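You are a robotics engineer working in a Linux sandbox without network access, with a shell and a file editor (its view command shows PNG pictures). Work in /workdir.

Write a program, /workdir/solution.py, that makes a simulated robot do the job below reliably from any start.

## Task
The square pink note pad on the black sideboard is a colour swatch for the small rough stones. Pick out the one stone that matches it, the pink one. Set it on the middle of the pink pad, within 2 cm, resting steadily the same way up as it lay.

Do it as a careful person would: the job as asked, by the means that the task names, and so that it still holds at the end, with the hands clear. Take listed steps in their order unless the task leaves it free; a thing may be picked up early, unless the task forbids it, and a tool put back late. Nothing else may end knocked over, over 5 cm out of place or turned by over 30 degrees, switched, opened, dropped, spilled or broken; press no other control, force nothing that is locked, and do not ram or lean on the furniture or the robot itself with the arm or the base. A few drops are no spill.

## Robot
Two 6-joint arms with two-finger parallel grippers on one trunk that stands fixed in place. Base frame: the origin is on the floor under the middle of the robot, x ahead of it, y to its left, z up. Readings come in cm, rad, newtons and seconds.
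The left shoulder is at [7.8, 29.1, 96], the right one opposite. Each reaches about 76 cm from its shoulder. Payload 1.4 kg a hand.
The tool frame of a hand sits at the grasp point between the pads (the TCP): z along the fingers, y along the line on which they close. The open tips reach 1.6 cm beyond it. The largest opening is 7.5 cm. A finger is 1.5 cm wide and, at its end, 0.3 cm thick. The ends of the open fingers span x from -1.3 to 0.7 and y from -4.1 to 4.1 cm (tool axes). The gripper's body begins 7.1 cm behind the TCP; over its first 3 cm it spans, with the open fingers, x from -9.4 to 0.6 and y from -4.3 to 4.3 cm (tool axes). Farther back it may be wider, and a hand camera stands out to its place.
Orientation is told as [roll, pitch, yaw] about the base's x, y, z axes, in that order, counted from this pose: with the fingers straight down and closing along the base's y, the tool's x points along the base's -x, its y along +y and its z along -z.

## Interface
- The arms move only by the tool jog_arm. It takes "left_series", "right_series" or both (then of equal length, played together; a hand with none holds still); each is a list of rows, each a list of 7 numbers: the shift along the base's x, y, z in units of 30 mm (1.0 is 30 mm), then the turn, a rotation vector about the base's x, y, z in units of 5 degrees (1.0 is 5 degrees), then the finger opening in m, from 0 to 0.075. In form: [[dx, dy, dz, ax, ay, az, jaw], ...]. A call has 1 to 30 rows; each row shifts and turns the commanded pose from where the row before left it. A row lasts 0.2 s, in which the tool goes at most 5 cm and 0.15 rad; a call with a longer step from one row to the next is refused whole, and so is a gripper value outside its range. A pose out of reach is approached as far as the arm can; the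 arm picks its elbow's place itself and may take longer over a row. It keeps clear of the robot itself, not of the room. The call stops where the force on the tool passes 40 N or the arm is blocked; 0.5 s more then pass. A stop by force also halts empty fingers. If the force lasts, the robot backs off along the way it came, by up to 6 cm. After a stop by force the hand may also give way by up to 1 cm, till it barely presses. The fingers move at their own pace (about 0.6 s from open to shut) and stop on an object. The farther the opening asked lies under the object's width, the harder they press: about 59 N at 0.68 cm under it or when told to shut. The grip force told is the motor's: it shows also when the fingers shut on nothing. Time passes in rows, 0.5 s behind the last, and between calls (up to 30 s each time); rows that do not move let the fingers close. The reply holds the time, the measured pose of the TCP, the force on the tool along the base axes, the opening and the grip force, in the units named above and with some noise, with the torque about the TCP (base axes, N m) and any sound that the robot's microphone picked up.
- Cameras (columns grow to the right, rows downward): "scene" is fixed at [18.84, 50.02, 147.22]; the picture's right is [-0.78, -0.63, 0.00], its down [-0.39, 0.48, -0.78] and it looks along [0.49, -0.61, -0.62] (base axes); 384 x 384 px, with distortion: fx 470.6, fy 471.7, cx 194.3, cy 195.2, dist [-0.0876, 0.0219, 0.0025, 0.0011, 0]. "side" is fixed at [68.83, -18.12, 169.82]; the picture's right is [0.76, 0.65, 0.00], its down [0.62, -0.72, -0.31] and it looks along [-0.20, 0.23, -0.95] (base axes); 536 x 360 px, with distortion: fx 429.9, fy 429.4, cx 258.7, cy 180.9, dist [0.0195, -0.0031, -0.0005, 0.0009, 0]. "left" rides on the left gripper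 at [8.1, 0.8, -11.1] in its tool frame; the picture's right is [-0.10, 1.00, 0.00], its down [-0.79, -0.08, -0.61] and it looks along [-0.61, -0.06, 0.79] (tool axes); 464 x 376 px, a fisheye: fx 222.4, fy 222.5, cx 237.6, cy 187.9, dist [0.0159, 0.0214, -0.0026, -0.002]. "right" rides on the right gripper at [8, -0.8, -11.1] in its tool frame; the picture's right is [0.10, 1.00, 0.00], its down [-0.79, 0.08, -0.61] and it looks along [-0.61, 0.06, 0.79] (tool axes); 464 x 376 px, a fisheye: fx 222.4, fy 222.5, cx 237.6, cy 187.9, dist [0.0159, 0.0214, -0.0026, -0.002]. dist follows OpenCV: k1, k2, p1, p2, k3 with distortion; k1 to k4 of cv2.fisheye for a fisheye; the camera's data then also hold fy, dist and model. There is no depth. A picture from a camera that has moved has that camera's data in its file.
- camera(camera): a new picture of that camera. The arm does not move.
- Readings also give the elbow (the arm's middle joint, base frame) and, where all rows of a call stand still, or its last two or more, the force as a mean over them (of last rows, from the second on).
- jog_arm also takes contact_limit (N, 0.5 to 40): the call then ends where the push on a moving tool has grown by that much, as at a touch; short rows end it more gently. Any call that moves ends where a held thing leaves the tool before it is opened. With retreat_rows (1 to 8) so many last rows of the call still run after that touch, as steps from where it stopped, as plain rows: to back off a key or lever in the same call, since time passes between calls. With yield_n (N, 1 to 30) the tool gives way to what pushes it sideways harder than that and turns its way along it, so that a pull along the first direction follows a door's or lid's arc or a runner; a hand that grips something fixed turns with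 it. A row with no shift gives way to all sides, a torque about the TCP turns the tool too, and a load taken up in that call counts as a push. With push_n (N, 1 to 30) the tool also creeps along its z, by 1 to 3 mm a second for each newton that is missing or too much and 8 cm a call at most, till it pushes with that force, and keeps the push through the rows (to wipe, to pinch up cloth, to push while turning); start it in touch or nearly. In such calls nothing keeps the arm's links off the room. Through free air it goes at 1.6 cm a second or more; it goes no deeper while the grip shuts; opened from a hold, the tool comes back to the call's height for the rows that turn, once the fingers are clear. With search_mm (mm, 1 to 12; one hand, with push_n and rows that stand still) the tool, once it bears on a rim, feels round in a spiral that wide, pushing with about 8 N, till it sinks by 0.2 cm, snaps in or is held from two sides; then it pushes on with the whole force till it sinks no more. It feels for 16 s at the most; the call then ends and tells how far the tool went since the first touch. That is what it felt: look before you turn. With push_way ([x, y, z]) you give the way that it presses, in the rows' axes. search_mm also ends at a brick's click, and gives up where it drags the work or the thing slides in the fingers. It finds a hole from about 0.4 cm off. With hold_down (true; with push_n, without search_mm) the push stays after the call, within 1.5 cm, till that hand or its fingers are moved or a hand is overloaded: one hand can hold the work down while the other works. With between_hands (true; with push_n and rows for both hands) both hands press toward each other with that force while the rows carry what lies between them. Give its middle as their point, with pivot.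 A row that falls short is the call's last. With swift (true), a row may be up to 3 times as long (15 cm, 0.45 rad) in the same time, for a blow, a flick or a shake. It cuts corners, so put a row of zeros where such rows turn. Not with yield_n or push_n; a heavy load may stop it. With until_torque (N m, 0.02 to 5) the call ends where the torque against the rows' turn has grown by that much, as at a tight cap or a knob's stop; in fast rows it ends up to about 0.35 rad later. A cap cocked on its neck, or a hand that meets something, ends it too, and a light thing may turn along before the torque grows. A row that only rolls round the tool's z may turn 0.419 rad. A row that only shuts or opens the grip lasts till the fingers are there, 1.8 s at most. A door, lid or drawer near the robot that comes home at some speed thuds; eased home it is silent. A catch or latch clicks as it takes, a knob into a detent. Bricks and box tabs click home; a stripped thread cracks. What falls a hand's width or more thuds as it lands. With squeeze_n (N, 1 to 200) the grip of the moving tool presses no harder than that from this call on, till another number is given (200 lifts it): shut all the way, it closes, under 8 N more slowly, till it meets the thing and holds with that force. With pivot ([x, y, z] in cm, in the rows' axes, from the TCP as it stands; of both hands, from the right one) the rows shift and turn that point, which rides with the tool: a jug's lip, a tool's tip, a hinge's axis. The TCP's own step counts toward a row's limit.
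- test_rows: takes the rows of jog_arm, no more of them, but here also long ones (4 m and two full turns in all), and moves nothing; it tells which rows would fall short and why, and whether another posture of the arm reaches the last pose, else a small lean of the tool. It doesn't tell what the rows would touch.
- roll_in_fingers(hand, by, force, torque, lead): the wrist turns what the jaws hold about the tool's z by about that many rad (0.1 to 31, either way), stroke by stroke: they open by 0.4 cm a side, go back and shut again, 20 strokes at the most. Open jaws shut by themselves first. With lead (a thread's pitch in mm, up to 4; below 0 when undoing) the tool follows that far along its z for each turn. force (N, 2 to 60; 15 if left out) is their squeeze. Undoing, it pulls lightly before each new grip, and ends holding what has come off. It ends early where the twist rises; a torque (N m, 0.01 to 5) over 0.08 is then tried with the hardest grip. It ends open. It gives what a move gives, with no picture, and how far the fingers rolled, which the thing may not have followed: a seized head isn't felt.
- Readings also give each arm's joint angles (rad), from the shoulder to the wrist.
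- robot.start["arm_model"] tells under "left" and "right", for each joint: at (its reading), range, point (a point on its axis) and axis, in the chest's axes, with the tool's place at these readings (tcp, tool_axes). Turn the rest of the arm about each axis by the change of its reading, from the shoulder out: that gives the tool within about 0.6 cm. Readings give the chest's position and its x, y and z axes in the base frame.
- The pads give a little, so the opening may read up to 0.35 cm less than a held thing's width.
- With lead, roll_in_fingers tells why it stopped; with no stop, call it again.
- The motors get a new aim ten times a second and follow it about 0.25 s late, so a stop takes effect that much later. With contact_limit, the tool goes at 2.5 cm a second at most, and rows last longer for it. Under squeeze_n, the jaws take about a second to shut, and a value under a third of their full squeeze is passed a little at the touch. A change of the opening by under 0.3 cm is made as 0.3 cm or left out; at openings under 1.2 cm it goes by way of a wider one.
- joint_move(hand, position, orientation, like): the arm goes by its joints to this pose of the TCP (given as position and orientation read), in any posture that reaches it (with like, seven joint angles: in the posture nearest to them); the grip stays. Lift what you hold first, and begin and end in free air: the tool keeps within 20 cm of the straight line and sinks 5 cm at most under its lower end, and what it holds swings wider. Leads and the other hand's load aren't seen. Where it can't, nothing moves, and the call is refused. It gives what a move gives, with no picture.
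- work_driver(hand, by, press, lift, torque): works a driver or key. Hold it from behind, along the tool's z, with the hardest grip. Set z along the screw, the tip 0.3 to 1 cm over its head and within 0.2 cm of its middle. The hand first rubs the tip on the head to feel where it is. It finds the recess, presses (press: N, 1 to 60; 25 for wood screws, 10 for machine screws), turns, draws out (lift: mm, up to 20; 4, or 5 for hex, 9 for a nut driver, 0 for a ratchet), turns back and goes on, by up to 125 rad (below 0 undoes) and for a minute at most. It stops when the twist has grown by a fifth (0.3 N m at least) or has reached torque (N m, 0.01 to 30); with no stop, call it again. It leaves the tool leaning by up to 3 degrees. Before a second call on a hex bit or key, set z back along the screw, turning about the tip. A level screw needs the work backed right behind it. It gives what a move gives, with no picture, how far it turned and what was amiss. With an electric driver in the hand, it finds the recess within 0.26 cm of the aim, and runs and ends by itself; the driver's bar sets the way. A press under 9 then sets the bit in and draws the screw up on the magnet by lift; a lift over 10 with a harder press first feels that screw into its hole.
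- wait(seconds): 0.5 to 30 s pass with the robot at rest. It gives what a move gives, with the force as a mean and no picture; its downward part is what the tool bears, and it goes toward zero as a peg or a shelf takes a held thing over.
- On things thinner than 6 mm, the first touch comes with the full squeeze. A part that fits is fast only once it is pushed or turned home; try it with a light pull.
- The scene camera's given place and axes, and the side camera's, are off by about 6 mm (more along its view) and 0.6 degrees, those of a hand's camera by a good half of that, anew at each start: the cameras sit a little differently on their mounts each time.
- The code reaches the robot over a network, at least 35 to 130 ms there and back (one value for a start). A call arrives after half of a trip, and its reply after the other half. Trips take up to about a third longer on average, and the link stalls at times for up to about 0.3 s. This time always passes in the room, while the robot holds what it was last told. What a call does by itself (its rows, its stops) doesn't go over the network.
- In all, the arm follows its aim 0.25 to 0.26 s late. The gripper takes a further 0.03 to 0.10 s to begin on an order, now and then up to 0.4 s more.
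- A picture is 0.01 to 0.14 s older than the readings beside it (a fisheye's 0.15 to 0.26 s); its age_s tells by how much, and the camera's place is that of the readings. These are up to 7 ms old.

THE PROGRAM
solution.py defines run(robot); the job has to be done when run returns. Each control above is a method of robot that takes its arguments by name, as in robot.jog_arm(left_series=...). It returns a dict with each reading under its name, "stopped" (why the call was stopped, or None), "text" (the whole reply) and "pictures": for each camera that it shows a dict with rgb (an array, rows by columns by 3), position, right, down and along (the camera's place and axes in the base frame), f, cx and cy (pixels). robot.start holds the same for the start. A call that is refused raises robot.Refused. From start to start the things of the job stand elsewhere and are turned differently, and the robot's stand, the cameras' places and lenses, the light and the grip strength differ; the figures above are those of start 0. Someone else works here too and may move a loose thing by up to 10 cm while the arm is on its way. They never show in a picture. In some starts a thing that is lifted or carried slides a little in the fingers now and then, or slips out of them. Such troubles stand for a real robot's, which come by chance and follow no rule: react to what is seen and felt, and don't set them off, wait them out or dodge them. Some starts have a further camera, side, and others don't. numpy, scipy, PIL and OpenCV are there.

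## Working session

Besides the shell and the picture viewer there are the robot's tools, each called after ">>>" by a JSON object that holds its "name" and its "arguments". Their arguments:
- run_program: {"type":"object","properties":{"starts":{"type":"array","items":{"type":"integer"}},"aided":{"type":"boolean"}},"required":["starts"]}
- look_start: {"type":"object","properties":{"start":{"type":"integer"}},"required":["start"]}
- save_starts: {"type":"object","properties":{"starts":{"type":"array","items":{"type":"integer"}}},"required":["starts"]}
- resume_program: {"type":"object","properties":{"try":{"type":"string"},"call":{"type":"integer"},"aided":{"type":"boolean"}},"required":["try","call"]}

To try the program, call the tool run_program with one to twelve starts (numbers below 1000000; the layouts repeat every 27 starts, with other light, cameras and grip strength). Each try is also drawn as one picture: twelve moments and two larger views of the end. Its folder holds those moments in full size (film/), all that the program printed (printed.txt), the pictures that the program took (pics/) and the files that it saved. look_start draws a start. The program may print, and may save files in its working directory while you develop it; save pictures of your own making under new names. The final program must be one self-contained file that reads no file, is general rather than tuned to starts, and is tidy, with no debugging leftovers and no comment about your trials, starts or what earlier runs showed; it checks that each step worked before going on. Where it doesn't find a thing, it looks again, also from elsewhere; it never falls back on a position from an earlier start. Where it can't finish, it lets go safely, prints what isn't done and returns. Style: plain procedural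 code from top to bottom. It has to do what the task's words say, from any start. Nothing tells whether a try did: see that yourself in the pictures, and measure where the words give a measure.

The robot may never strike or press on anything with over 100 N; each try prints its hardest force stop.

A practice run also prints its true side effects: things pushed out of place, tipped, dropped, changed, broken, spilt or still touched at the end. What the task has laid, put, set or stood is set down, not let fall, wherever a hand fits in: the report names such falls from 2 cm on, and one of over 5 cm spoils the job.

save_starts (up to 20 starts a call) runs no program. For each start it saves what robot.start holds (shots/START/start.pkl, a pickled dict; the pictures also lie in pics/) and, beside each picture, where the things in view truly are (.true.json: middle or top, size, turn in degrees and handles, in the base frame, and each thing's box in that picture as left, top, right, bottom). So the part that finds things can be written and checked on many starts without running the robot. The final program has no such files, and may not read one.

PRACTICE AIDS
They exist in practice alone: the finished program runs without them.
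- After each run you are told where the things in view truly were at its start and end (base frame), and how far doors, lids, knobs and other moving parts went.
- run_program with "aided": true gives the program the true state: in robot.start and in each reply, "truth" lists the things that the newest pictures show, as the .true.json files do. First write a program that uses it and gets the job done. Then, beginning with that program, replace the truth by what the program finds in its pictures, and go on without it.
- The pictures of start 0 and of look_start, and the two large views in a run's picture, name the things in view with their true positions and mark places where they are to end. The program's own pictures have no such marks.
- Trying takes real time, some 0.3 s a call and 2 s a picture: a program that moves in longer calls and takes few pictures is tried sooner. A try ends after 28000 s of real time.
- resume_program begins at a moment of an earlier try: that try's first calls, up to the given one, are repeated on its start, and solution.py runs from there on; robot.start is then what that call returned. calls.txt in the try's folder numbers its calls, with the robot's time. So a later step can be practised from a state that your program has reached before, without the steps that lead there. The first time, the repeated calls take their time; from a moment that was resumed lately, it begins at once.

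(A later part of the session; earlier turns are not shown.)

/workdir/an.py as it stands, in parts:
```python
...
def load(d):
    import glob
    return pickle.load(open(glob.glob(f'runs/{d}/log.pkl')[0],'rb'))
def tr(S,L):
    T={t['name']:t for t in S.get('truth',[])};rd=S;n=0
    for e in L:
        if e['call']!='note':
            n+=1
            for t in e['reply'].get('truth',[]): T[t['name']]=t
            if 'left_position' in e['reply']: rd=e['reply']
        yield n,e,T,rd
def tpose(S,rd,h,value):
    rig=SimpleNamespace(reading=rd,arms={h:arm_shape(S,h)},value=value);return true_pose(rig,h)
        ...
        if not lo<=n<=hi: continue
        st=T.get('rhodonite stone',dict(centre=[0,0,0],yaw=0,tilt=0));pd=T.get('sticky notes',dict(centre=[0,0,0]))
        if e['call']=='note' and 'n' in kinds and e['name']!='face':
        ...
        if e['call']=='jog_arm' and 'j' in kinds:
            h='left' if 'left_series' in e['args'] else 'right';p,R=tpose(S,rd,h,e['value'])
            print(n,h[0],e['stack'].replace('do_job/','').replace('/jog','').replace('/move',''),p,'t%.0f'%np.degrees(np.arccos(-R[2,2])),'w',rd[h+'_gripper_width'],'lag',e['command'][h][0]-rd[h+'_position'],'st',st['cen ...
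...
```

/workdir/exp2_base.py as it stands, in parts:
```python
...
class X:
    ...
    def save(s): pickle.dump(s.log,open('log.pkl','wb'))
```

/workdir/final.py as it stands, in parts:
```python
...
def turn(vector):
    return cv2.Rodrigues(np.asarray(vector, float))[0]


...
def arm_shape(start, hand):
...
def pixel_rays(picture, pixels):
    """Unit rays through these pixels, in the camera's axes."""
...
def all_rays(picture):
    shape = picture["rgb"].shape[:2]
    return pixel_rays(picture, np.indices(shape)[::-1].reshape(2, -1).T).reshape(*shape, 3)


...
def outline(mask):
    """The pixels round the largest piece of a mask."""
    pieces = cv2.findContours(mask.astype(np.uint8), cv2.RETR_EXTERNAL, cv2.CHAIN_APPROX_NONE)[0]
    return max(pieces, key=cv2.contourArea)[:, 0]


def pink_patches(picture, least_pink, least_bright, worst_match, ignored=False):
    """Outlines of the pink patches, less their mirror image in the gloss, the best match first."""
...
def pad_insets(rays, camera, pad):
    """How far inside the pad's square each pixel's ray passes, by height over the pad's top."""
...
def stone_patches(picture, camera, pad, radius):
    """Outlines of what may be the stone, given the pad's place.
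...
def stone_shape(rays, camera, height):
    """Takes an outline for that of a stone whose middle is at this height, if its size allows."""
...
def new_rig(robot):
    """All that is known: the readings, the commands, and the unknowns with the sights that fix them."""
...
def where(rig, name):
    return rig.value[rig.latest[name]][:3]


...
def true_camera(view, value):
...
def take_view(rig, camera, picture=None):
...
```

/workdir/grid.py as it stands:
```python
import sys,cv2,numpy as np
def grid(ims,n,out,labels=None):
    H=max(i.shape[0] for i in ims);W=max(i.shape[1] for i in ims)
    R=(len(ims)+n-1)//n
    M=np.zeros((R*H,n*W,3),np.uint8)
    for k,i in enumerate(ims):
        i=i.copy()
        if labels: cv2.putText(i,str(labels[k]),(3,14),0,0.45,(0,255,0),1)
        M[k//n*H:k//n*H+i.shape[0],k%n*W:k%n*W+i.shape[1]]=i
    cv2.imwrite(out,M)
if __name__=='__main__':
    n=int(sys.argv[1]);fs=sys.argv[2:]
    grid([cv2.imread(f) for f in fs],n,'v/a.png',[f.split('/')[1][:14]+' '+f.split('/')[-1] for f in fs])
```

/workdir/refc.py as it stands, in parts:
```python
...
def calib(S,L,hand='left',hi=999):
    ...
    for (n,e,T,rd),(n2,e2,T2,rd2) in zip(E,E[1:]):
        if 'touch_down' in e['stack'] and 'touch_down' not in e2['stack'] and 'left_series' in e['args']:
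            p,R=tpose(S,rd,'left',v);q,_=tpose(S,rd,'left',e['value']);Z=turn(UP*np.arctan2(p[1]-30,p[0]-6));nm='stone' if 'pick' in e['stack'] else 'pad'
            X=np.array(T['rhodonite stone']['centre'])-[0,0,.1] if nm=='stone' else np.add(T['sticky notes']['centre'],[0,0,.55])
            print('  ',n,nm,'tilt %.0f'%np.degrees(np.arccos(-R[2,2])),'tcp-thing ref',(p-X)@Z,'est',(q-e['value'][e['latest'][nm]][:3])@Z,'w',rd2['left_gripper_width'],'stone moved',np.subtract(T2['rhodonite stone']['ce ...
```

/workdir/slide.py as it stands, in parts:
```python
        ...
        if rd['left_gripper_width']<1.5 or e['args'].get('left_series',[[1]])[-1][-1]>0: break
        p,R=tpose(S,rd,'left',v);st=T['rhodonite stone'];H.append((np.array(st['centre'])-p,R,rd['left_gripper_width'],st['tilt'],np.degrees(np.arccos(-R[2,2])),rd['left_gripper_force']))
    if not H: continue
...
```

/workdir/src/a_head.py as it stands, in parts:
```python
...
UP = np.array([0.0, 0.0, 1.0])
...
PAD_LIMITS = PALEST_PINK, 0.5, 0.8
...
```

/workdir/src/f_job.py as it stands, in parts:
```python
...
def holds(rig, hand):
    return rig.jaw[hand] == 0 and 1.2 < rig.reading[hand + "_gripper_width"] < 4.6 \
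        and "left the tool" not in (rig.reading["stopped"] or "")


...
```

View /workdir/v/a.png

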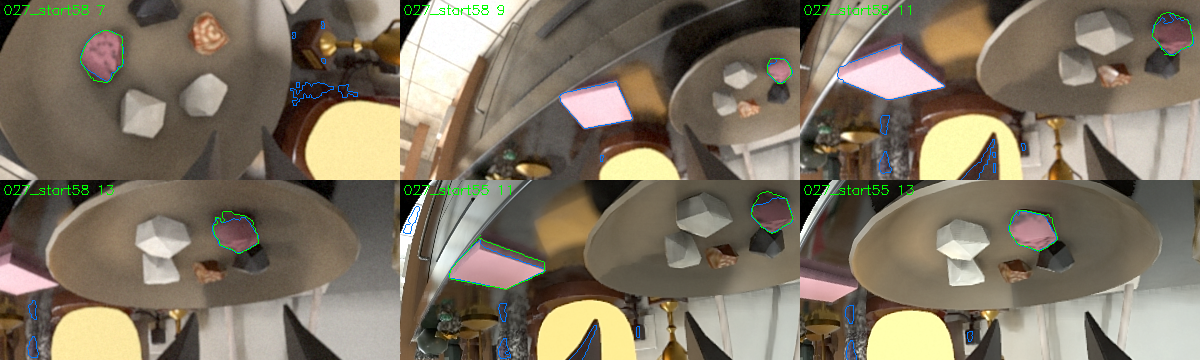

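```bash
cd /workdir && export OMP_NUM_THREADS=1 OPENBLAS_NUM_THREADS=1; ls runs | cut -c1-3 | uniq -c | tr '\n' ' '; cat > t_first.py <<'EOF'
# left-hand dish picks: ref/est offset, grip width, outcome
from an import *
from refc import calib
import glob
np.set_printoptions(precision=2)
rows=[]
for a in sys.argv[1:]:
  for f in sorted(glob.glob('runs/'+a)):
    d=f[5:]
    try: S,L=load(d)
    except Exception: continue
    E=[(n,e,dict(T),rd) for n,e,T,rd in tr(S,L) if e['call']!='note']
    if not E or 'rhodonite stone' not in E[-1][2]: continue
    v=None
    for i,((n,e,T,rd),(n2,e2,T2,rd2)) in enumerate(zip(E,E[1:])):
        if 'touch_down' in e['stack'] and 'pick' in e['stack'] and 'set_jaw' in e2['stack'] and 'pick' in e2['stack'] and 'left_series' in e['args'] and T['rhodonite stone']['centre'][1]>0:
            if v is None: v,m,k=calib(S,L,hi=n+8)
            p,R=tpose(S,rd2,'left',v);q,_=tpose(S,rd2,'left',e['value']);b=arm_shape(S,'left').base;Z=turn(UP*np.arctan2(p[1]-b[1],p[0]-b[0]))
            X=np.array(T['rhodonite stone']['centre'])
            out='ok'
            for n3,e3,T3,rd3 in E[i+2:]:
                if e3['call']!='jog_arm': continue
                if 'left the tool' in (rd3['stopped'] or ''): out='LOST %.1f'%(rd3['clock']-rd2['clock']);break
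                if 'left_series' in e3['args'] and e3['args']['left_series'][-1][-1]>0: break
            r=(p-X)@Z;es=(q-e['value'][e['latest']['stone']][:3])@Z;mv=np.subtract(T2['rhodonite stone']['centre'],X)@Z
            rows.append((r[0],'%-12s %3d tilt %.0f ref %5.2f %5.2f %5.2f est %5.2f %5.2f %5.2f jaw %.1f w %.2f F %2.0f mv %5.2f %5.2f t%d yaw %4.0f %s'%(d,n,np.degrees(np.arccos(-R[2,2])),*r,*es,rd['left_gripper_width'],rd2['left_gripper_width'],rd2['left_gripper_force'],mv[0],mv[1],T2['rhodonite stone']['tilt'],T['rhodonite stone']['yaw']-np.degrees(np.arctan2(p[1]-b[1],p[0]-b[0])),out)))
for r in sorted(rows): print(r[1])
EOF
time python t_first.py '01[6-9]*' '02*'
```

```text
      1 003       6 007       1 008       2 009       1 010       1 011       3 012       8 013       6 014       6 015       1 016       1 017      12 018      12 019       8 020      12 021       3 022       3 023       3 024       8 025       6 026       8 027 020_start26   22 tilt 51 ref -0.80 -0.11  0.27 est -0.19 -0.24  0.24 jaw 4.2 w 2.83 F 27 mv -0.01 -0.32 t2 yaw -127 ok
019_start26   22 tilt 51 ref -0.72 -0.16  0.27 est -0.13 -0.24  0.25 jaw 4.2 w 2.90 F 13 mv -0.01 -0.32 t1 yaw -126 LOST 2.9
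021_start40  126 tilt 46 ref -0.51  0.16  0.60 est -0.12 -0.08  0.50 jaw 4.2 w 2.98 F 14 mv -0.11  0.28 t170 yaw   -1 ok
019_start26   46 tilt 51 ref -0.49  0.12  0.27 est -0.21 -0.07  0.48 jaw 4.2 w 2.80 F 15 mv  0.03 -0.10 t0 yaw -138 ok
018_start26   22 tilt 52 ref -0.37 -0.15  0.40 est  0.44 -0.27  0.35 jaw 4.3 w 2.80 F  9 mv -0.10 -0.35 t1 yaw -126 LOST 5.1
019_start23   23 tilt 50 ref -0.34 -0.04 -0.15 est -0.18 -0.03 -0.08 jaw 4.4 w 2.97 F 14 mv  0.00  0.54 t0 yaw -122 ok
018_start7    21 tilt 51 ref -0.30 -0.11  0.27 est  0.19 -0.19  0.29 jaw 4.1 w 2.80 F  9 mv -0.05 -0.22 t0 yaw -131 ok
020_start24   22 tilt 50 ref -0.26 -0.06  0.41 est -0.16 -0.05  0.53 jaw 4.3 w 2.84 F 30 mv  0.22 -0.02 t2 yaw -122 ok
021_start40   82 tilt 53 ref -0.26  0.04  2.15 est  0.33 -0.17  2.08 jaw 4.5 w 0.00 F  0 mv -0.16  0.15 t164 yaw   16 ok
020_start0    22 tilt 51 ref -0.25  0.29 -0.11 est -0.23  0.14  0.15 jaw 4.2 w 2.81 F 27 mv -0.01  0.51 t1 yaw -131 ok
019_start15   21 tilt 51 ref -0.24 -0.18  0.65 est -0.00 -0.23  0.63 jaw 4.2 w 2.84 F 15 mv -0.05  0.19 t0 yaw -131 ok
021_start40  102 tilt 53 ref -0.23  0.02  1.50 est  0.20 -0.13  1.50 jaw 4.2 w 0.09 F  0 mv -1.23 -0.14 t155 yaw    8 ok
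027_start56   22 tilt 51 ref -0.17 -0.36  0.60 est -0.13 -0.25  0.85 jaw 4.3 w 2.81 F 12 mv -0.06 -0.13 t2 yaw -126 ok
022_start44   26 tilt 52 ref -0.13 -0.16  0.69 est -0.01 -0.14  0.79 jaw 4.3 w 2.81 F 13 mv -0.17 -0.47 t2 yaw -126 LOST 4.1
019_start4    20 tilt 52 ref -0.11  0.06  0.52 est -0.09 -0.22  0.88 jaw 4.3 w 2.76 F 13 mv -0.03 -0.31 t1 yaw -131 ok
027_start53   23 tilt 52 ref -0.05  0.06  0.42 est  0.16 -0.10  0.63 jaw 4.3 w 2.83 F 14 mv -0.19 -0.06 t0 yaw -127 LOST 1.9
022_start44   50 tilt 52 ref -0.02  0.04  0.70 est -0.17 -0.01  0.66 jaw 4.2 w 2.64 F 13 mv  0.04 -0.51 t116 yaw -162 LOST 1.9
021_start43   20 tilt 53 ref -0.02  0.50  0.68 est  0.22 -0.07  1.18 jaw 4.3 w 2.74 F 13 mv  0.00  0.00 t2 yaw -130 ok
022_start39   26 tilt 52 ref -0.02 -0.05  0.42 est -0.09 -0.09  0.72 jaw 4.2 w 2.81 F 16 mv -0.12  0.07 t0 yaw -131 ok
020_start19   20 tilt 51 ref -0.01 -0.47  0.65 est -0.14 -0.34  0.77 jaw 4.2 w 2.77 F 26 mv  0.12 -0.07 t2 yaw -131 LOST 6.5
025_start11   33 tilt 51 ref -0.00  0.06  0.34 est  0.17 -0.02  1.00 jaw 4.5 w 2.78 F 11 mv -0.17 -0.39 t0 yaw -122 ok
027_start59   23 tilt 51 ref  0.00 -0.04  0.39 est  0.04 -0.15  0.74 jaw 4.4 w 2.84 F  8 mv -0.17 -0.39 t2 yaw -122 ok
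020_start19  111 tilt 38 ref  0.01 -0.62  1.36 est  0.02 -0.62  0.94 jaw 4.0 w 2.66 F 27 mv -0.06 -0.13 t117 yaw  173 LOST 2.1
020_start19  192 tilt 44 ref  0.04 -0.17  1.37 est  0.07 -0.18  0.83 jaw 4.2 w 2.96 F 26 mv -0.13  0.06 t171 yaw  168 ok
027_start53   48 tilt 52 ref  0.04  0.12  0.46 est -0.06 -0.10  0.80 jaw 4.2 w 2.85 F  9 mv  0.00  0.00 t1 yaw -133 ok
020_start35   23 tilt 51 ref  0.05 -0.28  0.33 est  0.06 -0.07  0.44 jaw 4.3 w 2.83 F 29 mv  0.16 -0.16 t3 yaw -127 LOST 6.3
026_start47   63 tilt 51 ref  0.06  0.18  0.48 est -0.07 -0.00  0.29 jaw 3.9 w 2.75 F 13 mv -0.07 -0.12 t0 yaw -157 ok
025_start46   23 tilt 52 ref  0.08 -0.19  0.18 est -0.10 -0.28  0.52 jaw 4.3 w 2.86 F 15 mv  0.00  0.00 t0 yaw -131 ok
020_start9    26 tilt 51 ref  0.09  0.03  0.34 est -0.21  0.03  0.69 jaw 4.3 w 3.00 F 28 mv -0.03  0.10 t0 yaw -127 ok
021_start38   19 tilt 51 ref  0.10 -0.03  0.67 est -0.15 -0.07  1.17 jaw 4.4 w 2.78 F 10 mv -0.21 -0.30 t1 yaw -122 ok
019_start22   20 tilt 52 ref  0.11  0.43  0.44 est -0.01 -0.18  1.06 jaw 4.3 w 2.77 F 12 mv -0.05  0.19 t1 yaw -130 ok
025_start48   23 tilt 51 ref  0.11 -0.34  0.22 est -0.15 -0.20  0.44 jaw 4.4 w 2.82 F 10 mv -0.09 -0.35 t2 yaw -125 LOST 6.8
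018_start5    20 tilt 51 ref  0.11  0.01  0.52 est  0.21 -0.16  0.81 jaw 4.4 w 2.75 F 14 mv -0.19 -0.07 t3 yaw -122 ok
021_start34   20 tilt 51 ref  0.11 -0.11  0.29 est -0.40 -0.20  0.66 jaw 4.2 w 2.79 F 14 mv  0.07  0.12 t2 yaw -131 ok
024_start39   22 tilt 53 ref  0.15  0.09  0.44 est -0.02  0.02  0.75 jaw 4.3 w 2.81 F 13 mv  0.05  0.22 t1 yaw -131 ok
018_start15   20 tilt 52 ref  0.15 -0.09  0.42 est  0.42 -0.19  0.67 jaw 4.2 w 2.91 F 16 mv  0.00  0.00 t0 yaw -131 ok
026_start11   27 tilt 51 ref  0.15  0.10  0.54 est -0.18 -0.04  1.15 jaw 4.6 w 2.76 F 11 mv -0.21 -0.30 t0 yaw -122 ok
019_start27   19 tilt 53 ref  0.15 -0.11  0.94 est  0.13 -0.35  1.53 jaw 4.2 w 2.78 F 15 mv  0.00  0.00 t2 yaw -131 LOST 5.3
024_start43   22 tilt 53 ref  0.15  0.39  0.65 est  0.27 -0.20  1.23 jaw 4.3 w 2.70 F 12 mv -0.10 -0.02 t1 yaw -130 ok
019_start20   20 tilt 51 ref  0.16 -0.02  0.81 est  0.08 -0.18  1.09 jaw 4.2 w 2.77 F 12 mv -0.03 -0.31 t2 yaw -131 ok
025_start45   23 tilt 52 ref  0.17 -0.03  0.47 est  0.03 -0.14  0.66 jaw 4.2 w 2.79 F 14 mv -0.02  0.10 t2 yaw -131 ok
025_start47   23 tilt 52 ref  0.17 -0.06  0.40 est  0.07 -0.25  0.64 jaw 4.3 w 2.77 F 11 mv -0.13 -0.34 t2 yaw -131 ok
021_start39   20 tilt 52 ref  0.18  0.01  0.39 est -0.06 -0.02  0.78 jaw 4.3 w 2.83 F 13 mv -0.02  0.10 t1 yaw -131 ok
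027_start45   23 tilt 51 ref  0.19 -0.05  0.49 est  0.06 -0.11  0.67 jaw 4.2 w 2.79 F 14 mv  0.00  0.00 t2 yaw -131 ok
023_start43   22 tilt 53 ref  0.20  0.38  0.72 est  0.39 -0.19  1.26 jaw 4.4 w 2.70 F 12 mv  0.00  0.00 t2 yaw -130 ok
021_start42   21 tilt 51 ref  0.20  0.07  0.10 est -0.10 -0.14  0.34 jaw 4.2 w 2.81 F 16 mv -0.08 -0.53 t0 yaw -131 ok
023_start39   22 tilt 52 ref  0.22 -0.11  0.58 est  0.05 -0.09  0.82 jaw 4.2 w 2.81 F 13 mv -0.02  0.10 t2 yaw -131 ok
019_start25   21 tilt 51 ref  0.26 -0.29  0.30 est -0.00 -0.15  0.67 jaw 4.3 w 2.81 F 13 mv  0.15 -0.17 t1 yaw -130 ok
021_start32   20 tilt 51 ref  0.27 -0.09  0.72 est  0.02 -0.22  1.15 jaw 4.4 w 2.78 F  9 mv -0.20 -0.30 t2 yaw -122 ok
020_start35   49 tilt 51 ref  0.27 -0.10  0.44 est  0.09 -0.01  0.49 jaw 4.2 w 2.77 F 27 mv  0.01 -0.32 t1 yaw   54 ok
018_start0    22 tilt 52 ref  0.27  0.09  0.05 est  0.40 -0.13  0.28 jaw 4.3 w 2.72 F 16 mv -0.07  0.29 t0 yaw -131 ok
019_start19   20 tilt 51 ref  0.29 -0.31  0.40 est -0.04 -0.23  0.74 jaw 4.2 w 2.77 F 14 mv  0.12 -0.07 t3 yaw -131 ok
026_start51   22 tilt 51 ref  0.31 -0.10  0.34 est -0.25 -0.10  0.79 jaw 4.5 w 2.78 F 13 mv -0.09 -0.04 t1 yaw -122 ok
024_start37   22 tilt 51 ref  0.31 -0.25  0.21 est -0.25 -0.25  0.70 jaw 4.2 w 2.82 F 14 mv -0.07 -0.12 t0 yaw -131 ok
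022_start44   74 tilt 53 ref  0.31 -0.37  0.88 est  0.15 -0.47  0.86 jaw 4.2 w 2.11 F 10 mv  0.14 -0.79 t102 yaw -141 LOST 6.8
026_start47   30 tilt 51 ref  0.31  0.17  0.37 est  0.25 -0.01  0.63 jaw 4.3 w 2.75 F 12 mv -0.05 -0.22 t0 yaw -131 LOST 5.4
026_start45   23 tilt 51 ref  0.31 -0.05  0.42 est  0.09 -0.16  0.67 jaw 4.3 w 2.83 F 13 mv -0.02  0.10 t1 yaw -131 ok
019_start35   21 tilt 51 ref  0.33 -0.60  0.20 est  0.22 -0.35  0.44 jaw 4.3 w 2.84 F 16 mv -0.10 -0.35 t0 yaw -126 ok
020_start27   19 tilt 53 ref  0.33 -0.19  0.77 est  0.09 -0.38  1.43 jaw 4.2 w 2.76 F 27 mv -0.22  0.05 t1 yaw -131 ok
026_start50   26 tilt 50 ref  0.34  0.12  0.27 est  0.03  0.19  0.55 jaw 4.5 w 2.80 F 14 mv -0.07  0.19 t2 yaw -123 ok
021_start40   21 tilt 53 ref  0.36 -0.22  0.43 est  0.14 -0.33  0.85 jaw 4.5 w 2.70 F 14 mv -0.13  0.07 t2 yaw -126 LOST 6.0
022_start11   26 tilt 52 ref  0.36  0.08  0.34 est  0.07 -0.04  0.98 jaw 4.6 w 2.78 F 13 mv -0.11 -0.26 t0 yaw -122 ok
021_start29   21 tilt 51 ref  0.36 -0.23  0.59 est  0.04 -0.02  0.97 jaw 4.3 w 2.76 F 12 mv -0.07 -0.13 t2 yaw -126 ok
025_start50   23 tilt 51 ref  0.38 -0.40  0.22 est  0.12 -0.22  0.47 jaw 4.5 w 2.83 F 15 mv -0.28 -0.11 t0 yaw -122 LOST 2.3
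021_start30   21 tilt 51 ref  0.40 -0.40  0.05 est -0.01 -0.28  0.40 jaw 4.2 w 2.78 F 14 mv -0.10 -0.44 t1 yaw -131 ok
021_start37   21 tilt 51 ref  0.42 -0.29  0.29 est -0.11 -0.25  0.75 jaw 4.3 w 2.82 F 12 mv -0.07 -0.12 t2 yaw -131 ok
018_start11   48 tilt 52 ref  0.42  0.17  0.65 est  0.62 -0.14  1.16 jaw 4.2 w 2.47 F 11 mv  0.05 -0.41 t4 yaw -148 ok
019_start10   21 tilt 51 ref  0.44 -0.25  0.11 est -0.07 -0.33  0.57 jaw 4.3 w 2.81 F 11 mv  0.07  0.12 t1 yaw -131 ok
021_start33   24 tilt 51 ref  0.48  0.06  0.48 est  0.15  0.03  0.75 jaw 4.5 w 2.80 F 11 mv  0.02  0.22 t0 yaw -122 ok
027_start58   21 tilt 53 ref  0.48  0.17  0.85 est  0.28 -0.14  1.35 jaw 4.3 w 2.18 F  9 mv -0.15 -0.24 t5 yaw -131 LOST 2.1
018_start6    21 tilt 52 ref  0.52 -0.13  0.14 est  0.04 -0.22  0.46 jaw 4.5 w 2.80 F 16 mv -0.28 -0.11 t0 yaw -122 ok
019_start11   20 tilt 52 ref  0.52  0.12  0.34 est  0.10 -0.06  1.07 jaw 4.5 w 2.76 F 14 mv -0.17 -0.39 t1 yaw -123 ok
019_start27   42 tilt 53 ref  0.54  0.06  1.41 est  0.16 -0.14  1.77 jaw 4.6 w 3.10 F 16 mv -0.04  0.09 t172 yaw -130 LOST 22.1
025_start52   23 tilt 51 ref  0.54 -0.47  0.22 est -0.04 -0.33  0.63 jaw 4.3 w 2.80 F 12 mv  0.03 -0.10 t2 yaw -129 ok
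027_start58   75 tilt 53 ref  0.56  0.44  0.92 est  0.27 -0.03  1.56 jaw 4.2 w 2.15 F 13 mv -0.12  0.08 t9 yaw -154 ok
027_start58   45 tilt 53 ref  0.60  0.32  0.90 est  0.25 -0.18  1.55 jaw 4.1 w 2.07 F  9 mv -0.27 -0.16 t8 yaw -153 LOST 2.4
020_start11   21 tilt 52 ref  0.60  0.08  0.46 est  0.26 -0.06  1.06 jaw 4.5 w 2.62 F 28 mv -0.17 -0.39 t1 yaw -122 ok
027_start55   49 tilt 52 ref  0.64 -0.07  0.25 est  0.15 -0.11  1.04 jaw 4.1 w 2.40 F 13 mv  0.00  0.00 t6 yaw -154 LOST 26.1
027_start57   22 tilt 50 ref  0.67 -0.27  0.50 est  0.06 -0.18  1.03 jaw 4.3 w 2.78 F 13 mv  0.00  0.00 t2 yaw -131 LOST 3.1
020_start19   62 tilt 44 ref  0.69 -0.02  1.81 est  0.26 -0.22  1.62 jaw 4.0 w 1.89 F 27 mv  0.32  0.01 t91 yaw -141 LOST 1.9
025_start51   66 tilt 50 ref  0.70  0.63  0.08 est -0.13  0.09  0.82 jaw 4.2 w 2.92 F 11 mv -0.01  0.32 t0 yaw -154 ok
027_start11   29 tilt 52 ref  0.70  0.06  0.34 est  0.37 -0.04  0.97 jaw 4.6 w 2.69 F  8 mv -0.17 -0.39 t0 yaw -122 LOST 9.6
023_start37   22 tilt 52 ref  0.70 -0.15  0.12 est -0.03 -0.23  0.82 jaw 4.2 w 2.78 F 13 mv -0.07 -0.12 t2 yaw -131 ok
020_start19  137 tilt 42 ref  0.71 -0.08  1.65 est  0.57 -0.07  1.08 jaw 4.2 w 2.96 F 27 mv  0.06  0.13 t170 yaw  171 ok
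025_start50   98 tilt 50 ref  0.74 -0.01  0.21 est  0.13 -0.16  0.65 jaw 4.3 w 2.94 F 10 mv  0.02  0.22 t0 yaw -156 ok
018_start13   26 tilt 52 ref  0.74  0.31  0.25 est  0.42 -0.07  0.81 jaw 4.5 w 2.76 F 15 mv -0.06  0.19 t0 yaw -127 ok
027_start55   23 tilt 52 ref  0.79 -0.14  0.16 est  0.25 -0.13  0.89 jaw 4.6 w 1.94 F  9 mv -0.67 -0.21 t4 yaw -127 LOST 1.9
018_start14   21 tilt 51 ref  0.83 -0.36  0.16 est  0.46 -0.14  0.58 jaw 4.5 w 2.77 F 15 mv -0.03 -0.22 t2 yaw -125 ok
026_start52   29 tilt 51 ref  0.83 -0.21  0.20 est  0.25 -0.07  0.62 jaw 4.2 w 2.78 F 13 mv -0.02  0.10 t2 yaw -130 ok
018_start11   26 tilt 52 ref  0.84  0.29  1.10 est  0.77  0.04  1.59 jaw 4.6 w 0.00 F 26 mv -0.72 -0.07 t0 yaw -123 ok
018_start19   43 tilt 51 ref  0.86 -0.43  0.68 est  0.50 -0.42  0.94 jaw 4.1 w 2.81 F 14 mv  0.00  0.00 t1 yaw -135 ok
021_start28   21 tilt 53 ref  0.89 -0.41  0.11 est  0.10 -0.07  0.96 jaw 4.4 w 2.75 F  9 mv -0.10 -0.35 t0 yaw -126 ok
018_start12   20 tilt 51 ref  0.89 -0.13  0.45 est  0.38 -0.08  0.89 jaw 4.3 w 2.77 F 13 mv -0.05 -0.22 t1 yaw -131 ok
018_start18   25 tilt 51 ref  0.95  0.08  0.58 est  0.38 -0.04  1.03 jaw 4.3 w 2.76 F 13 mv -0.02  0.10 t0 yaw -131 ok
027_start57   47 tilt 51 ref  0.95 -0.14  0.45 est  0.17 -0.07  1.05 jaw 4.5 w 2.78 F 14 mv  0.08  0.12 t1 yaw -133 ok
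018_start19   20 tilt 51 ref  0.97 -0.24  0.74 est  0.61 -0.20  1.04 jaw 4.3 w 2.77 F 12 mv -0.02  0.10 t2 yaw -131 LOST 2.0
025_start50   62 tilt 51 ref  1.44  0.07  0.46 est  0.48 -0.07  1.04 jaw 4.2 w 2.41 F 10 mv -0.17  0.15 t8 yaw -150 LOST 2.2
025_start51   35 tilt 52 ref  1.93  0.51  0.44 est  1.25  0.03  1.06 jaw 4.5 w 1.79 F 10 mv -0.35  0.08 t10 yaw -123 LOST 1.3
real	1m22.649s
user	1m22.087s
sys	0m1.690s
```

```bash
cd /workdir && export OMP_NUM_THREADS=1 OPENBLAS_NUM_THREADS=1; cat runs/027_start11/printed.txt; python an.py 027_start11 njc 0 90 | cut -c1-190
```

```text
pick l 50 0.3; set inf; LOST; off 6.7
UNSEEN stone -2 7; T147 like -0.40; MOVED stone [-3.82 -7.33  0.01] t 114.9; MOVED stone [4.23 7.06 0.  ] t 117.9; MOVED stone [-4.9  -6.12  0.  ] t 120.6; MOVED stone [4.76 6.08 0.  ] t 123.6; MOVED stone [-3.44 -8.36 -0.  ] t 126.5; Not done: the stone cannot be made out well enough
0    scene ('pad', 6) dm 0.2 err [-1.4 -1.6  0.7] [7.4] dq [ 0.0 -0.0  0.0 -0.0  0.0 -0.0]
0    scene ('stone', 7) dm 0.0 err [-1.4 -1.9  0.5] [] dq [ 0.0 -0.0  0.0 -0.0  0.0  0.0]
1 r park [ 26.2 -30.0 101.7] t1 w 7.49 lag [-0.2  0.0  0.1] st [66.4, 6.1, 83.5] 0  
2 l survey/measure [ 51.2  10.3 100.5] t29 w 6.0 lag [ 0.1 -0.1 -0.2] st [66.4, 6.1, 83.5] 0  
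3 camera left do_job/survey/measure/take_view
3    left ('stone', 7) dm 0.5 err [-0.7 -1.3 -0.1] [] dq [-0.1  1.3 -0.6  1.0  0.2  0.2]
4 l survey/measure [ 54.5 -12.3  97.6] t50 w 6.0 lag [-0.1 -0.2 -0.8] st [66.4, 6.1, 83.5] 0  
5 camera left do_job/survey/measure/take_view
5    left ('pad', 6) dm 0.2 err [-0.9 -1.4  0.4] [7.3] dq [-0.0  1.3 -0.6  1.1  0.4  0.2]
6 l top_face/measure [63.2 -4.6 90.6] t40 w 3.0 lag [0.2 0.2 0.7] st [66.4, 6.1, 83.5] 0  
7 camera left do_job/top_face/measure/take_view
7    left ('stone', 7) dm 0.5 err [-0.4 -1.1 -0.3] [] dq [-0.1  1.3 -0.6  1.1 -0.1 -0.1]
8 l transfer/transfer/pick/measure [50.6 -5.6 95.1] t32 w 6.0 lag [-0.2  0.0  0.9] st [66.4, 6.1, 83.5] 0  
9 camera left do_job/transfer/transfer/pick/measure/take_view
9    left ('stone', 7) dm 0.1 err [-0.4 -1.1 -0.5] [] dq [-0.2  1.4 -0.6  1.3 -0.3  0.1]
10 l transfer/transfer/pick/measure [61.2 -4.3 90.8] t50 w 6.0 lag [ 0.1  0.2 -0.8] st [66.4, 6.1, 83.5] 0  
11 camera left do_job/transfer/transfer/pick/measure/take_view
11    left ('pad', 6) dm 4.2 err [-0.3 -1.3 -0.9] [7.7] dq [-0.2  1.8 -1.0  1.9 -0.5 -0.3]
11    left ('stone', 7) dm 1.4 err [-0.3 -0.6 -1.3] [] dq [-0.3  1.8 -1.3  2.4 -0.9 -0.7]
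12 l transfer/transfer/pick/measure [66.1  5.3 89.4] t50 w 6.0 lag [-0.1  0.2 -0.6] st [66.4, 6.1, 83.5] 0  
13 camera left do_job/transfer/transfer/pick/measure/take_view
13    left ('pad', 6) dm 1.4 err [-0.5 -1.3 -0.8] [7.6] dq [-0.3  1.7 -1.2  2.3 -0.8 -0.6]
13    left ('stone', 7) dm 0.0 err [-0.4 -0.7 -1.1] [] dq [-0.3  1.7 -1.2  2.3 -0.7 -0.5]
14 l transfer/transfer/pick/touch_down/settle [65.9  5.3 84.7] t51 w 4.61 lag [-0.0  0.1 -0.6] st [66.4, 6.1, 83.5] 0  
15 l transfer/transfer/pick/touch_down/settle [65.9  5.3 84.9] t51 w 4.61 lag [0.3 0.0 1.4] st [66.4, 6.1, 83.5] 0  
16 l transfer/transfer/pick/touch_down [65.9  5.3 84.9] t51 w 4.61 lag [0.2 0.0 1.0] st [66.4, 6.1, 83.5] 0  
17 l transfer/transfer/pick/touch_down [65.9  5.4 84.8] t51 w 4.61 lag [0.2 0.0 0.7] st [66.4, 6.1, 83.5] 0  
18 l transfer/transfer/pick/touch_down [65.9  5.4 84.8] t51 w 4.61 lag [0.2 0.0 0.2] st [66.4, 6.1, 83.5] 0  
19 l transfer/transfer/pick/touch_down [65.9  5.4 84.7] t51 w 4.61 lag [ 0.1  0.0 -0.2] st [66.4, 6.1, 83.5] 0  
20 l transfer/transfer/pick/touch_down [65.9  5.4 84.7] t51 w 4.61 lag [ 0.0  0.1 -0.6] st [66.4, 6.1, 83.5] 0  
21 l transfer/transfer/pick/touch_down [65.8  5.4 84.3] t51 w 4.61 lag [-0.0  0.1 -0.7] st [66.4, 6.1, 83.5] 0  
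22 l transfer/transfer/pick/touch_down [65.9  5.4 84.2] t51 w 4.61 lag [-0.1  0.2 -1.0] st [66.4, 6.1, 83.5] 0  
23 l transfer/transfer/pick/touch_down [65.9  5.4 83.9] t51 w 4.61 lag [-0.2  0.2 -1.2] st [66.4, 6.1, 83.5] 0  
24 l transfer/transfer/pick/touch_down [65.8  5.5 83.7] t51 w 4.61 lag [-0.2  0.1 -1.4] st [66.4, 6.1, 83.5] 0  
25 l transfer/transfer/pick/touch_down [65.8  5.4 83.3] t51 w 4.61 lag [-0.3  0.2 -1.5] st [66.4, 6.1, 83.5] 0  
26 l transfer/transfer/pick/touch_down [66.0  5.4 83.3] t51 w 4.61 lag [-0.6  0.3 -1.9] st [66.4, 6.1, 83.5] 0  
27 l transfer/transfer/pick/touch_down [66.2  5.3 83.3] t51 w 4.61 lag [-0.9  0.4 -2.3] st [66.4, 6.1, 83.5] 0  
28 l transfer/transfer/pick/touch_down [66.3  5.2 83.3] t51 w 4.61 lag [-1.1  0.5 -2.8] st [66.4, 6.1, 83.5] 0  
29 l transfer/transfer/pick/touch_down [66.3  5.2 83.4] t51 w 4.61 lag [-0.7  0.4 -1.0] st [66.4, 6.1, 83.5] 0  
30 l transfer/transfer/pick/set_jaw [66.4  5.2 83.4] t52 w 2.69 lag [-0.8  0.4 -1.0] st [66.1, 5.8, 83.5] 0  
31 l transfer/transfer/deliver/rise/settle [66.8  5.0 87.4] t55 w 2.54 lag [ 0.3 -0.1  1.5] st [66.5, 5.7, 87.3] 3  
32 l transfer/transfer/deliver/rise/settle [67.0  4.9 88.0] t55 w 2.54 lag [ 0.1 -0.0 -0.6] st [66.7, 5.6, 88.0] 4  
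33 l transfer/transfer/deliver/settle [64.0 -6.6 87.4] t52 w 2.54 lag [-0.1 -0.3 -0.5] st [63.7, -5.3, 87.2] 1  
34 camera left do_job/transfer/transfer/deliver/take_view
34    left ('pad', 6) dm 5.3 err [-0.7 -1.0 -0.6] [7.5] dq [-0.2  2.0 -1.7  2.5 -0.5 -0.5]
35 l transfer/transfer/deliver/touch_down/settle [ 62.7 -11.4  86.9] t58 w 0.0 lag [-1.8 -6.1 -1.8] st [63.9, -10.7, 83.2] 147 stopped in row 9 (left hand): the held thing left the tool;  
36 l transfer/transfer/let_go/set_jaw [ 62.7 -11.4  87.1] t58 w 4.01 lag [-0.0  0.0 -0.2] st [63.9, -10.7, 83.2] 147  
37 l transfer/transfer/let_go/rise/settle [ 63.0 -11.6  92.5] t62 w 4.01 lag [ 0.1 -0.1  1.7] st [63.9, -10.7, 83.2] 147  
38 l transfer/transfer/let_go/rise/settle [ 63.3 -11.8  93.3] t63 w 4.01 lag [-0.1  0.0 -0.6] st [63.9, -10.7, 83.2] 147  
39 l survey/measure [50.5 -2.4 98.6] t31 w 6.0 lag [-0.1  0.0 -0.0] st [63.9, -10.7, 83.2] 147  
40 camera left do_job/survey/measure/take_view
40    left ('pad', 6) dm 1.8 err [-0.6 -1.0 -0.6] [7.5] dq [-0.2  1.9 -1.4  2.1 -0.5 -0.6]
40    left ('stone', 15) dm 0.0 err [-0.4 -1.0 -0.8] [] dq [-0.2  1.9 -1.4  2.1 -0.5 -0.6]
41 l park [ 26.4  29.8 101.8] t0 w 6.0 lag [-0.3  0.2 -0.1] st [63.9, -10.7, 83.2] 147  
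42 r survey/measure [ 49.2 -16.5  98.9] t29 w 6.0 lag [ 0.1  0.3 -0.1] st [63.9, -10.7, 83.2] 147  
43 camera right do_job/survey/measure/take_view
43    right DROP ('pad', 6) dm 0.0 err [-0.6 -1.0 -0.6] [7.5] dq [-0.2  1.9 -1.4  2.1 -0.5 -0.6]
43    right ('stone', 15) dm 0.4 err [-0.7 -0.6 -0.8] [] dq [-0.1 -1.0  0.5 -0.8  0.3  0.3]
44 r top_face/measure [61.8 -3.0 88.8] t40 w 3.0 lag [ 0.0  0.3 -0.3] st [63.9, -10.7, 83.2] 147  
45 camera right do_job/top_face/measure/take_view
46 r top_face/measure/search [ 36.1  -9.2 104.3] t44 w 3.0 lag [-0.5 -0.0  0.3] st [63.9, -10.7, 83.2] 147  
47 camera right do_job/top_face/measure/search/take_view
47    right DROP ('pad', 6) dm 0.0 err [-0.6 -0.9 -0.9] [7.5] dq [-0.2  2.1 -1.4  2.1 -0.5 -0.5]
47    right ('stone', 15) dm 1.2 err [-0.7 -0.6 -0.8] [] dq [ 0.1 -0.9  0.3 -0.9  0.4 -2.5]
48 r top_face/measure [60.8 -2.9 90.0] t40 w 3.0 lag [ 0.0 -0.2 -0.4] st [63.9, -10.7, 83.2] 147  
49 camera right do_job/top_face/measure/take_view
49    right ('stone', 15) dm 44.1 err [-1.8 -1.5 -0.2] [] dq [ 1.4  0.9 -1.0 -0.5  2.8 -0.7]
50 r transfer/transfer/pick/measure [48.6 -1.9 95.0] t30 w 6.0 lag [-0.2  0.0  0.7] st [63.9, -10.7, 83.2] 147  
51 camera right do_job/transfer/transfer/pick/measure/take_view
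51    right ('stone', 22) dm -0.0 err [-5.6 -8.8 -0.2] [] dq [ 1.4  0.9 -1.0 -0.5  2.8 -0.7]
52 r transfer/transfer/pick/measure [45.5 -9.6 96.1] t31 w 6.0 lag [-0.1 -0.0  0.5] st [63.9, -10.7, 83.2] 147  
53 camera right do_job/transfer/transfer/pick/measure/take_view
53    right ('stone', 24) dm -0.0 err [-1.4 -1.8 -0.2] [] dq [ 1.4  0.9 -1.0 -0.5  2.8 -0.6]
54 r transfer/transfer/pick/measure [47.5 -3.3 96.5] t30 w 6.0 lag [-0.3  0.3 -0.2] st [63.9, -10.7, 83.2] 147  
55 camera right do_job/transfer/transfer/pick/measure/take_view
55    right ('stone', 26) dm 0.0 err [-6.3 -7.9 -0.2] [] dq [ 1.4  0.9 -1.0 -0.5  2.8 -0.6]
56 r transfer/transfer/pick/measure [43.0 -9.8 98.2] t31 w 6.0 lag [-0.2 -0.2  0.4] st [63.9, -10.7, 83.2] 147  
57 camera right do_job/transfer/transfer/pick/measure/take_view
57    right ('stone', 28) dm -0.0 err [-1.5 -1.8 -0.2] [] dq [ 1.4  0.9 -1.0 -0.5  2.8 -0.6]
58 r transfer/transfer/pick/measure [45.5 -4.5 98.3] t30 w 6.0 lag [-0.1  0.3  0.0] st [63.9, -10.7, 83.2] 147  
59 camera right do_job/transfer/transfer/pick/measure/take_view
59    right ('stone', 30) dm 0.0 err [ -4.9 -10.2  -0.2] [] dq [ 1.4  0.9 -1.0 -0.5  2.8 -0.6]
60 r park [ 26.5 -29.9 101.6] t1 w 6.0 lag [-0.4 -0.1  0.2] st [63.9, -10.7, 83.2] 147  
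```

```bash
cd /workdir && export OMP_NUM_THREADS=1 OPENBLAS_NUM_THREADS=1; cat > pv2.py <<'EOF'
# pv2.py cols zoom run:calls ; draws the program's stone candidates (first red, others blue), and the pad outlines (green)
from an import *
from grid import grid
ims=[];lab=[];zoom=float(sys.argv[2])
for a in sys.argv[3:]:
    d,cs=a.split(':');S,L=load(d)
    for n,e,T,rd in tr(S,L):
        if e['call']!='camera' or str(n) not in cs.split(','): continue
        cam=e['args']['camera'];p=e['reply']['pictures'][cam];im=(255*(p['rgb']/255.)**.8).astype(np.uint8)
        rig=new_rig(SimpleNamespace(start=S));rig.reading=rd;rig.value=dict(e['value']);rig.latest=e['latest'];v=take_view(rig,cam,p)
        c=true_camera(v,rig.value);pad=rig.value[rig.latest['pad']]
        for px in pink_patches(p,*PAD_LIMITS)[:1]: im[px[:,1],px[:,0]]=(0,255,0)
        for i,px in enumerate(stone_patches(p,c,pad,1.45)):
            s=stone_shape(pixel_rays(p,px),c,where(rig,'stone')[2]);px=np.int32(np.round(px)).clip(0,[463,375]);im[px[:,1],px[:,0]]=(255,0,0) if i==0 else (0,120,255)
            print(n,i,None if s is None else (s.guess,round(s.radius,2)),'pad',pad[:3])
        ins=pad_insets(all_rays(p),c,pad)[0];o=outline(ins>0) if (ins>0).any() else np.zeros((0,2),int);im[o[:,1],o[:,0]]=(255,255,0)
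        im=im[10:230,30:430]
        ims.append(cv2.resize(im[...,::-1],None,fx=zoom,fy=zoom,interpolation=cv2.INTER_CUBIC));lab.append(f'{d} {n}')
grid(ims,int(sys.argv[1]),'v/a.png',lab)
EOF
python pv2.py 3 1.2 027_start11:40,43,45,47,49,51,53,55,57
```

```text
40 0 (array([ 63.4, -11.6,  82.4]), np.float64(1.17)) pad [ 61.6 -18.0  82.4]
43 0 None pad [ 61.7 -18.1  82.4]
43 1 (array([ 61.5, -11.6,  82.4]), np.float64(1.15)) pad [ 61.7 -18.1  82.4]
43 2 None pad [ 61.7 -18.1  82.4]
47 0 None pad [ 61.7 -18.0  82.1]
47 1 (array([ 61.4, -11.8,  82.4]), np.float64(0.97)) pad [ 61.7 -18.0  82.1]
47 2 None pad [ 61.7 -18.0  82.1]
47 3 None pad [ 61.7 -18.0  82.1]
47 4 (array([ 64.4, -17.2,  82.4]), np.float64(1.03)) pad [ 61.7 -18.0  82.1]
49 0 (array([ 58.0, -18.7,  82.4]), np.float64(1.23)) pad [ 61.7 -17.9  82.1]
51 0 None pad [ 60.8 -19.0  82.5]
51 1 (array([ 59.0, -20.3,  83.0]), np.float64(1.09)) pad [ 60.8 -19.0  82.5]
53 0 None pad [ 60.8 -19.0  82.5]
53 1 (array([ 62.5, -12.5,  83.0]), np.float64(1.23)) pad [ 60.8 -19.0  82.5]
53 2 (array([ 58.8, -21.6,  83.0]), np.float64(0.98)) pad [ 60.8 -19.0  82.5]
55 0 None pad [ 60.8 -19.0  82.5]
55 1 (array([ 57.9, -18.0,  83.0]), np.float64(1.2)) pad [ 60.8 -19.0  82.5]
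57 0 (array([ 62.4, -12.5,  83.0]), np.float64(1.29)) pad [ 60.8 -19.0  82.5]
57 1 None pad [ 60.8 -19.0  82.5]
57 2 None pad [ 60.8 -19.0  82.5]
```

View /workdir/v/a.png

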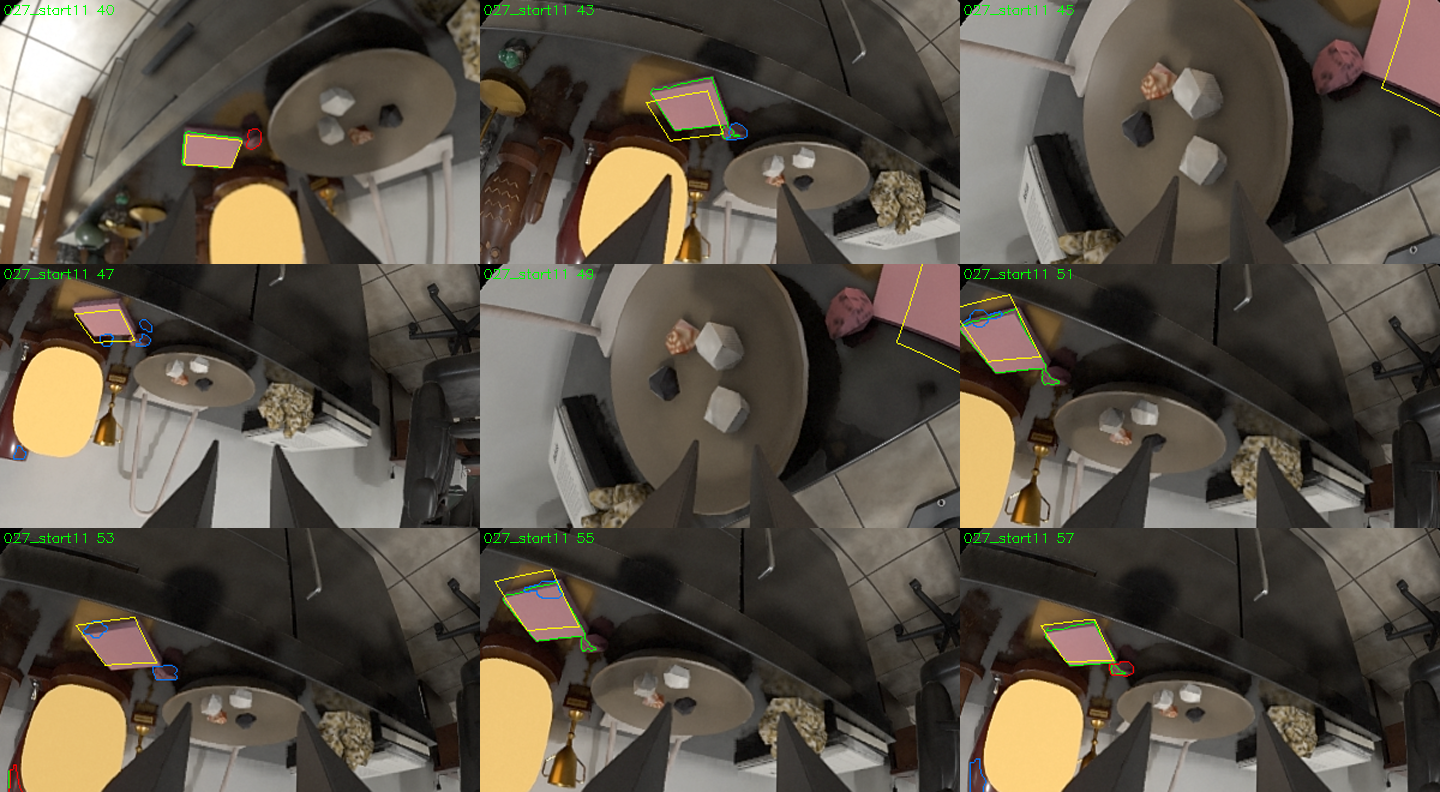

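```bash
cd /workdir && cat t_r2.py t_r3.py ed.py; ls -la /tmp/views.pkl
```

```text
# collects all logged stone views with the pad estimate that the program had then (after its glimpse)
from an import *
import glob
C=[]
for a in sys.argv[1:]:
  for f in sorted(glob.glob('runs/'+a)):
    d=f[5:];S,L=load(d);rig=new_rig(SimpleNamespace(start=S));E=[(n,e,dict(T),rd) for n,e,T,rd in tr(S,L)]
    for i,(n,e,T,rd) in enumerate(E):
        if e['call']!='camera' or 'deliver' in e['stack'] or 'pad' not in e['latest'] or e['args']['camera'] not in HANDS or 'rhodonite stone' not in T: continue
        h=e['args']['camera'];st,pd=T['rhodonite stone'],T['sticky notes'];off=np.subtract(st['centre'],pd['centre'])
        rig.reading=rd;p=e['reply']['pictures'][h];v=take_view(rig,h,p);val=dict(e['value']);nx=E[i+1][1];gl=False;key=e['latest']['pad']
        if nx['call']=='note' and nx['name']=='pad' and 'DROP' not in nx['camera']: val=dict(nx['value']);gl=True;key=nx['key']
        vk=[k for k in val if k[0]=='view'];val[v.key]=val[vk[-1]] if gl else np.zeros(1);cam=true_camera(v,val);pad=val[key]
        C.append(dict(d=d,n=n,stack=e['stack'],p=p,cam=cam,pad=pad,off=off,tilt=st['tilt'],gl=gl))
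pickle.dump(C,open('/tmp/views.pkl','wb'));print(len(C))
from an import *
import an
from multiprocessing import Pool
C=pickle.load(open('/tmp/views.pkl','rb'))
src=open('src/c_see.py').read().replace('    if score.max() >','    SC[0]=score.max()\n    if score.max() >');an.SC=SC=[0];exec(src,an.__dict__)
def one(i):
    c=C[i];SC[0]=-1;P=an.stone_patches(c['p'],c['cam'],c['pad'],1.45);ring=bool(P) and P[0].dtype==float;er=np.nan,np.nan
    if ring:
        s=stone_shape(pixel_rays(c['p'],P[0]),c['cam'],c['pad'][2]+.9);w=c['pad'][:3]-c['cam'][0];er=((s.guess-c['pad'][:3]-c['off'])@turn(UP*np.arctan2(w[1],w[0])))[:2] if s else (99,99)
    return SC[0],ring,*er
R=np.array(Pool(2).map(one,range(len(C))));off=np.array([np.linalg.norm(c['off'][:2]) for c in C]);gl=np.array([c['gl'] for c in C])
np.set_printoptions(precision=2)
for nm,m in(('on<2',off<2),('on 2-4',(off>=2)&(off<4)),('empty',off>7)):
    for g in(1,0):
        s=R[m&(gl==g)&(R[:,0]>=0),0];print(nm,'glimpse',g,len(s),'notop',(m&(gl==g)&(R[:,0]<0)).sum(),np.percentile(s,[0,2,10,50,90,98,100]) if len(s) else '')
for i,c in enumerate(C):
    on=off[i]<4
    if len(sys.argv)>1 and(on and R[i,0]<.16): print(i,c['d'],c['n'],c['stack'][-36:-10],'gl',int(c['gl']),'off %.1f'%off[i],R[i,[0,2,3]])
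m=(off<4)&(R[:,1]>0)&gl;print('err',np.median(R[m,2:],0),np.percentile(np.abs(R[m,2:]),[68,95],axis=0))
def rep(f,*pairs):
    f='src/'+f;s=open(f).read()
    for a,b in zip(pairs[::2],pairs[1::2]):
        assert a in s,(f,a); s=s.replace(a,b)
    open(f,'w').write(s)
def sub(f,a,b,new):
    f='src/'+f;s=open(f).read();i=s.index(a);j=s.index(b,i) if b else len(s);open(f,'w').write(s[:i]+new+s[j:])
-rw-r--r-- 1 agent agent 557782706 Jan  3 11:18 /tmp/views.pkl
```

```bash
cd /workdir && export OMP_NUM_THREADS=1 OPENBLAS_NUM_THREADS=1; cp -r src src_v5; python t_r2.py '02[2-7]*'
cat > t_r5.py <<'EOF'
# what spot would choose in the collected views: right / wrong / none, by the stone's distance from the pad
from an import *
import an
from multiprocessing import Pool
C=pickle.load(open('/tmp/views.pkl','rb'))
exec(open(sys.argv[1]+'/c_see.py').read(),an.__dict__)
JIT=float(sys.argv[2]);TWO=int(sys.argv[3])
def one(i):
    c=C[i];rng=np.random.default_rng(i);X=c['pad'][:3]+c['off']-[0,0,.6];cam=(c['cam'][0]+JIT*rng.normal(size=3)*[1,1,.5],c['cam'][1])
    S=[s for s in (stone_shape(pixel_rays(c['p'],px),c['cam'],X[2]) for px in an.stone_patches(c['p'],cam,c['pad'],1.45)) if s]
    E=[(s.guess-X)[:2] for s in S];E=[e for e in E if np.linalg.norm(e)<14]
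    if TWO: E=sorted(E,key=lambda e:np.linalg.norm(e)>3.5)
    return E[0] if E else np.array([np.nan]*2)
if __name__=='__main__':
    R=np.array(Pool(2).map(one,range(len(C))));off=np.array([np.linalg.norm(c['off'][:2]) for c in C]);er=np.linalg.norm(R,axis=1);np.save('/tmp/r5.npy',R)
    np.set_printoptions(precision=2)
    for nm,m in(('on',off<2.5),('rim',(off>=2.5)&(off<4.5)),('beside',(off>=4.5)&(off<9)),('far',off>=9)):
        print(nm,m.sum(),'none',np.isnan(er[m]).sum(),'wrong',(er[m]>3).sum(),'err 50/90',np.nanpercentile(er[m&(er<3)],[50,90]))
    if len(sys.argv)>4:
        for i,c in enumerate(C):
            if not er[i]<3 and off[i]<9: print(i,c['d'],c['n'],c['stack'][-40:-10],'gl',int(c['gl']),'off %.1f'%off[i],R[i])
EOF
time python t_r5.py src_v5 0 0; python t_r5.py src_v5 0.8 0
```

```text
1241
on 742 none 6 wrong 1 err 50/90 [0.31 0.79]
rim 129 none 7 wrong 0 err 50/90 [0.49 1.25]
beside 58 none 37 wrong 4 err 50/90 [0.51 1.55]
far 312 none 55 wrong 0 err 50/90 [0.63 1.16]
on 742 none 9 wrong 8 err 50/90 [0.31 0.79]
rim 129 none 13 wrong 4 err 50/90 [0.49 1.21]
beside 58 none 30 wrong 11 err 50/90 [1.04 1.89]
far 312 none 55 wrong 0 err 50/90 [0.63 1.16]
real	1m32.901s
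user	2m50.380s
sys	0m11.838s
```

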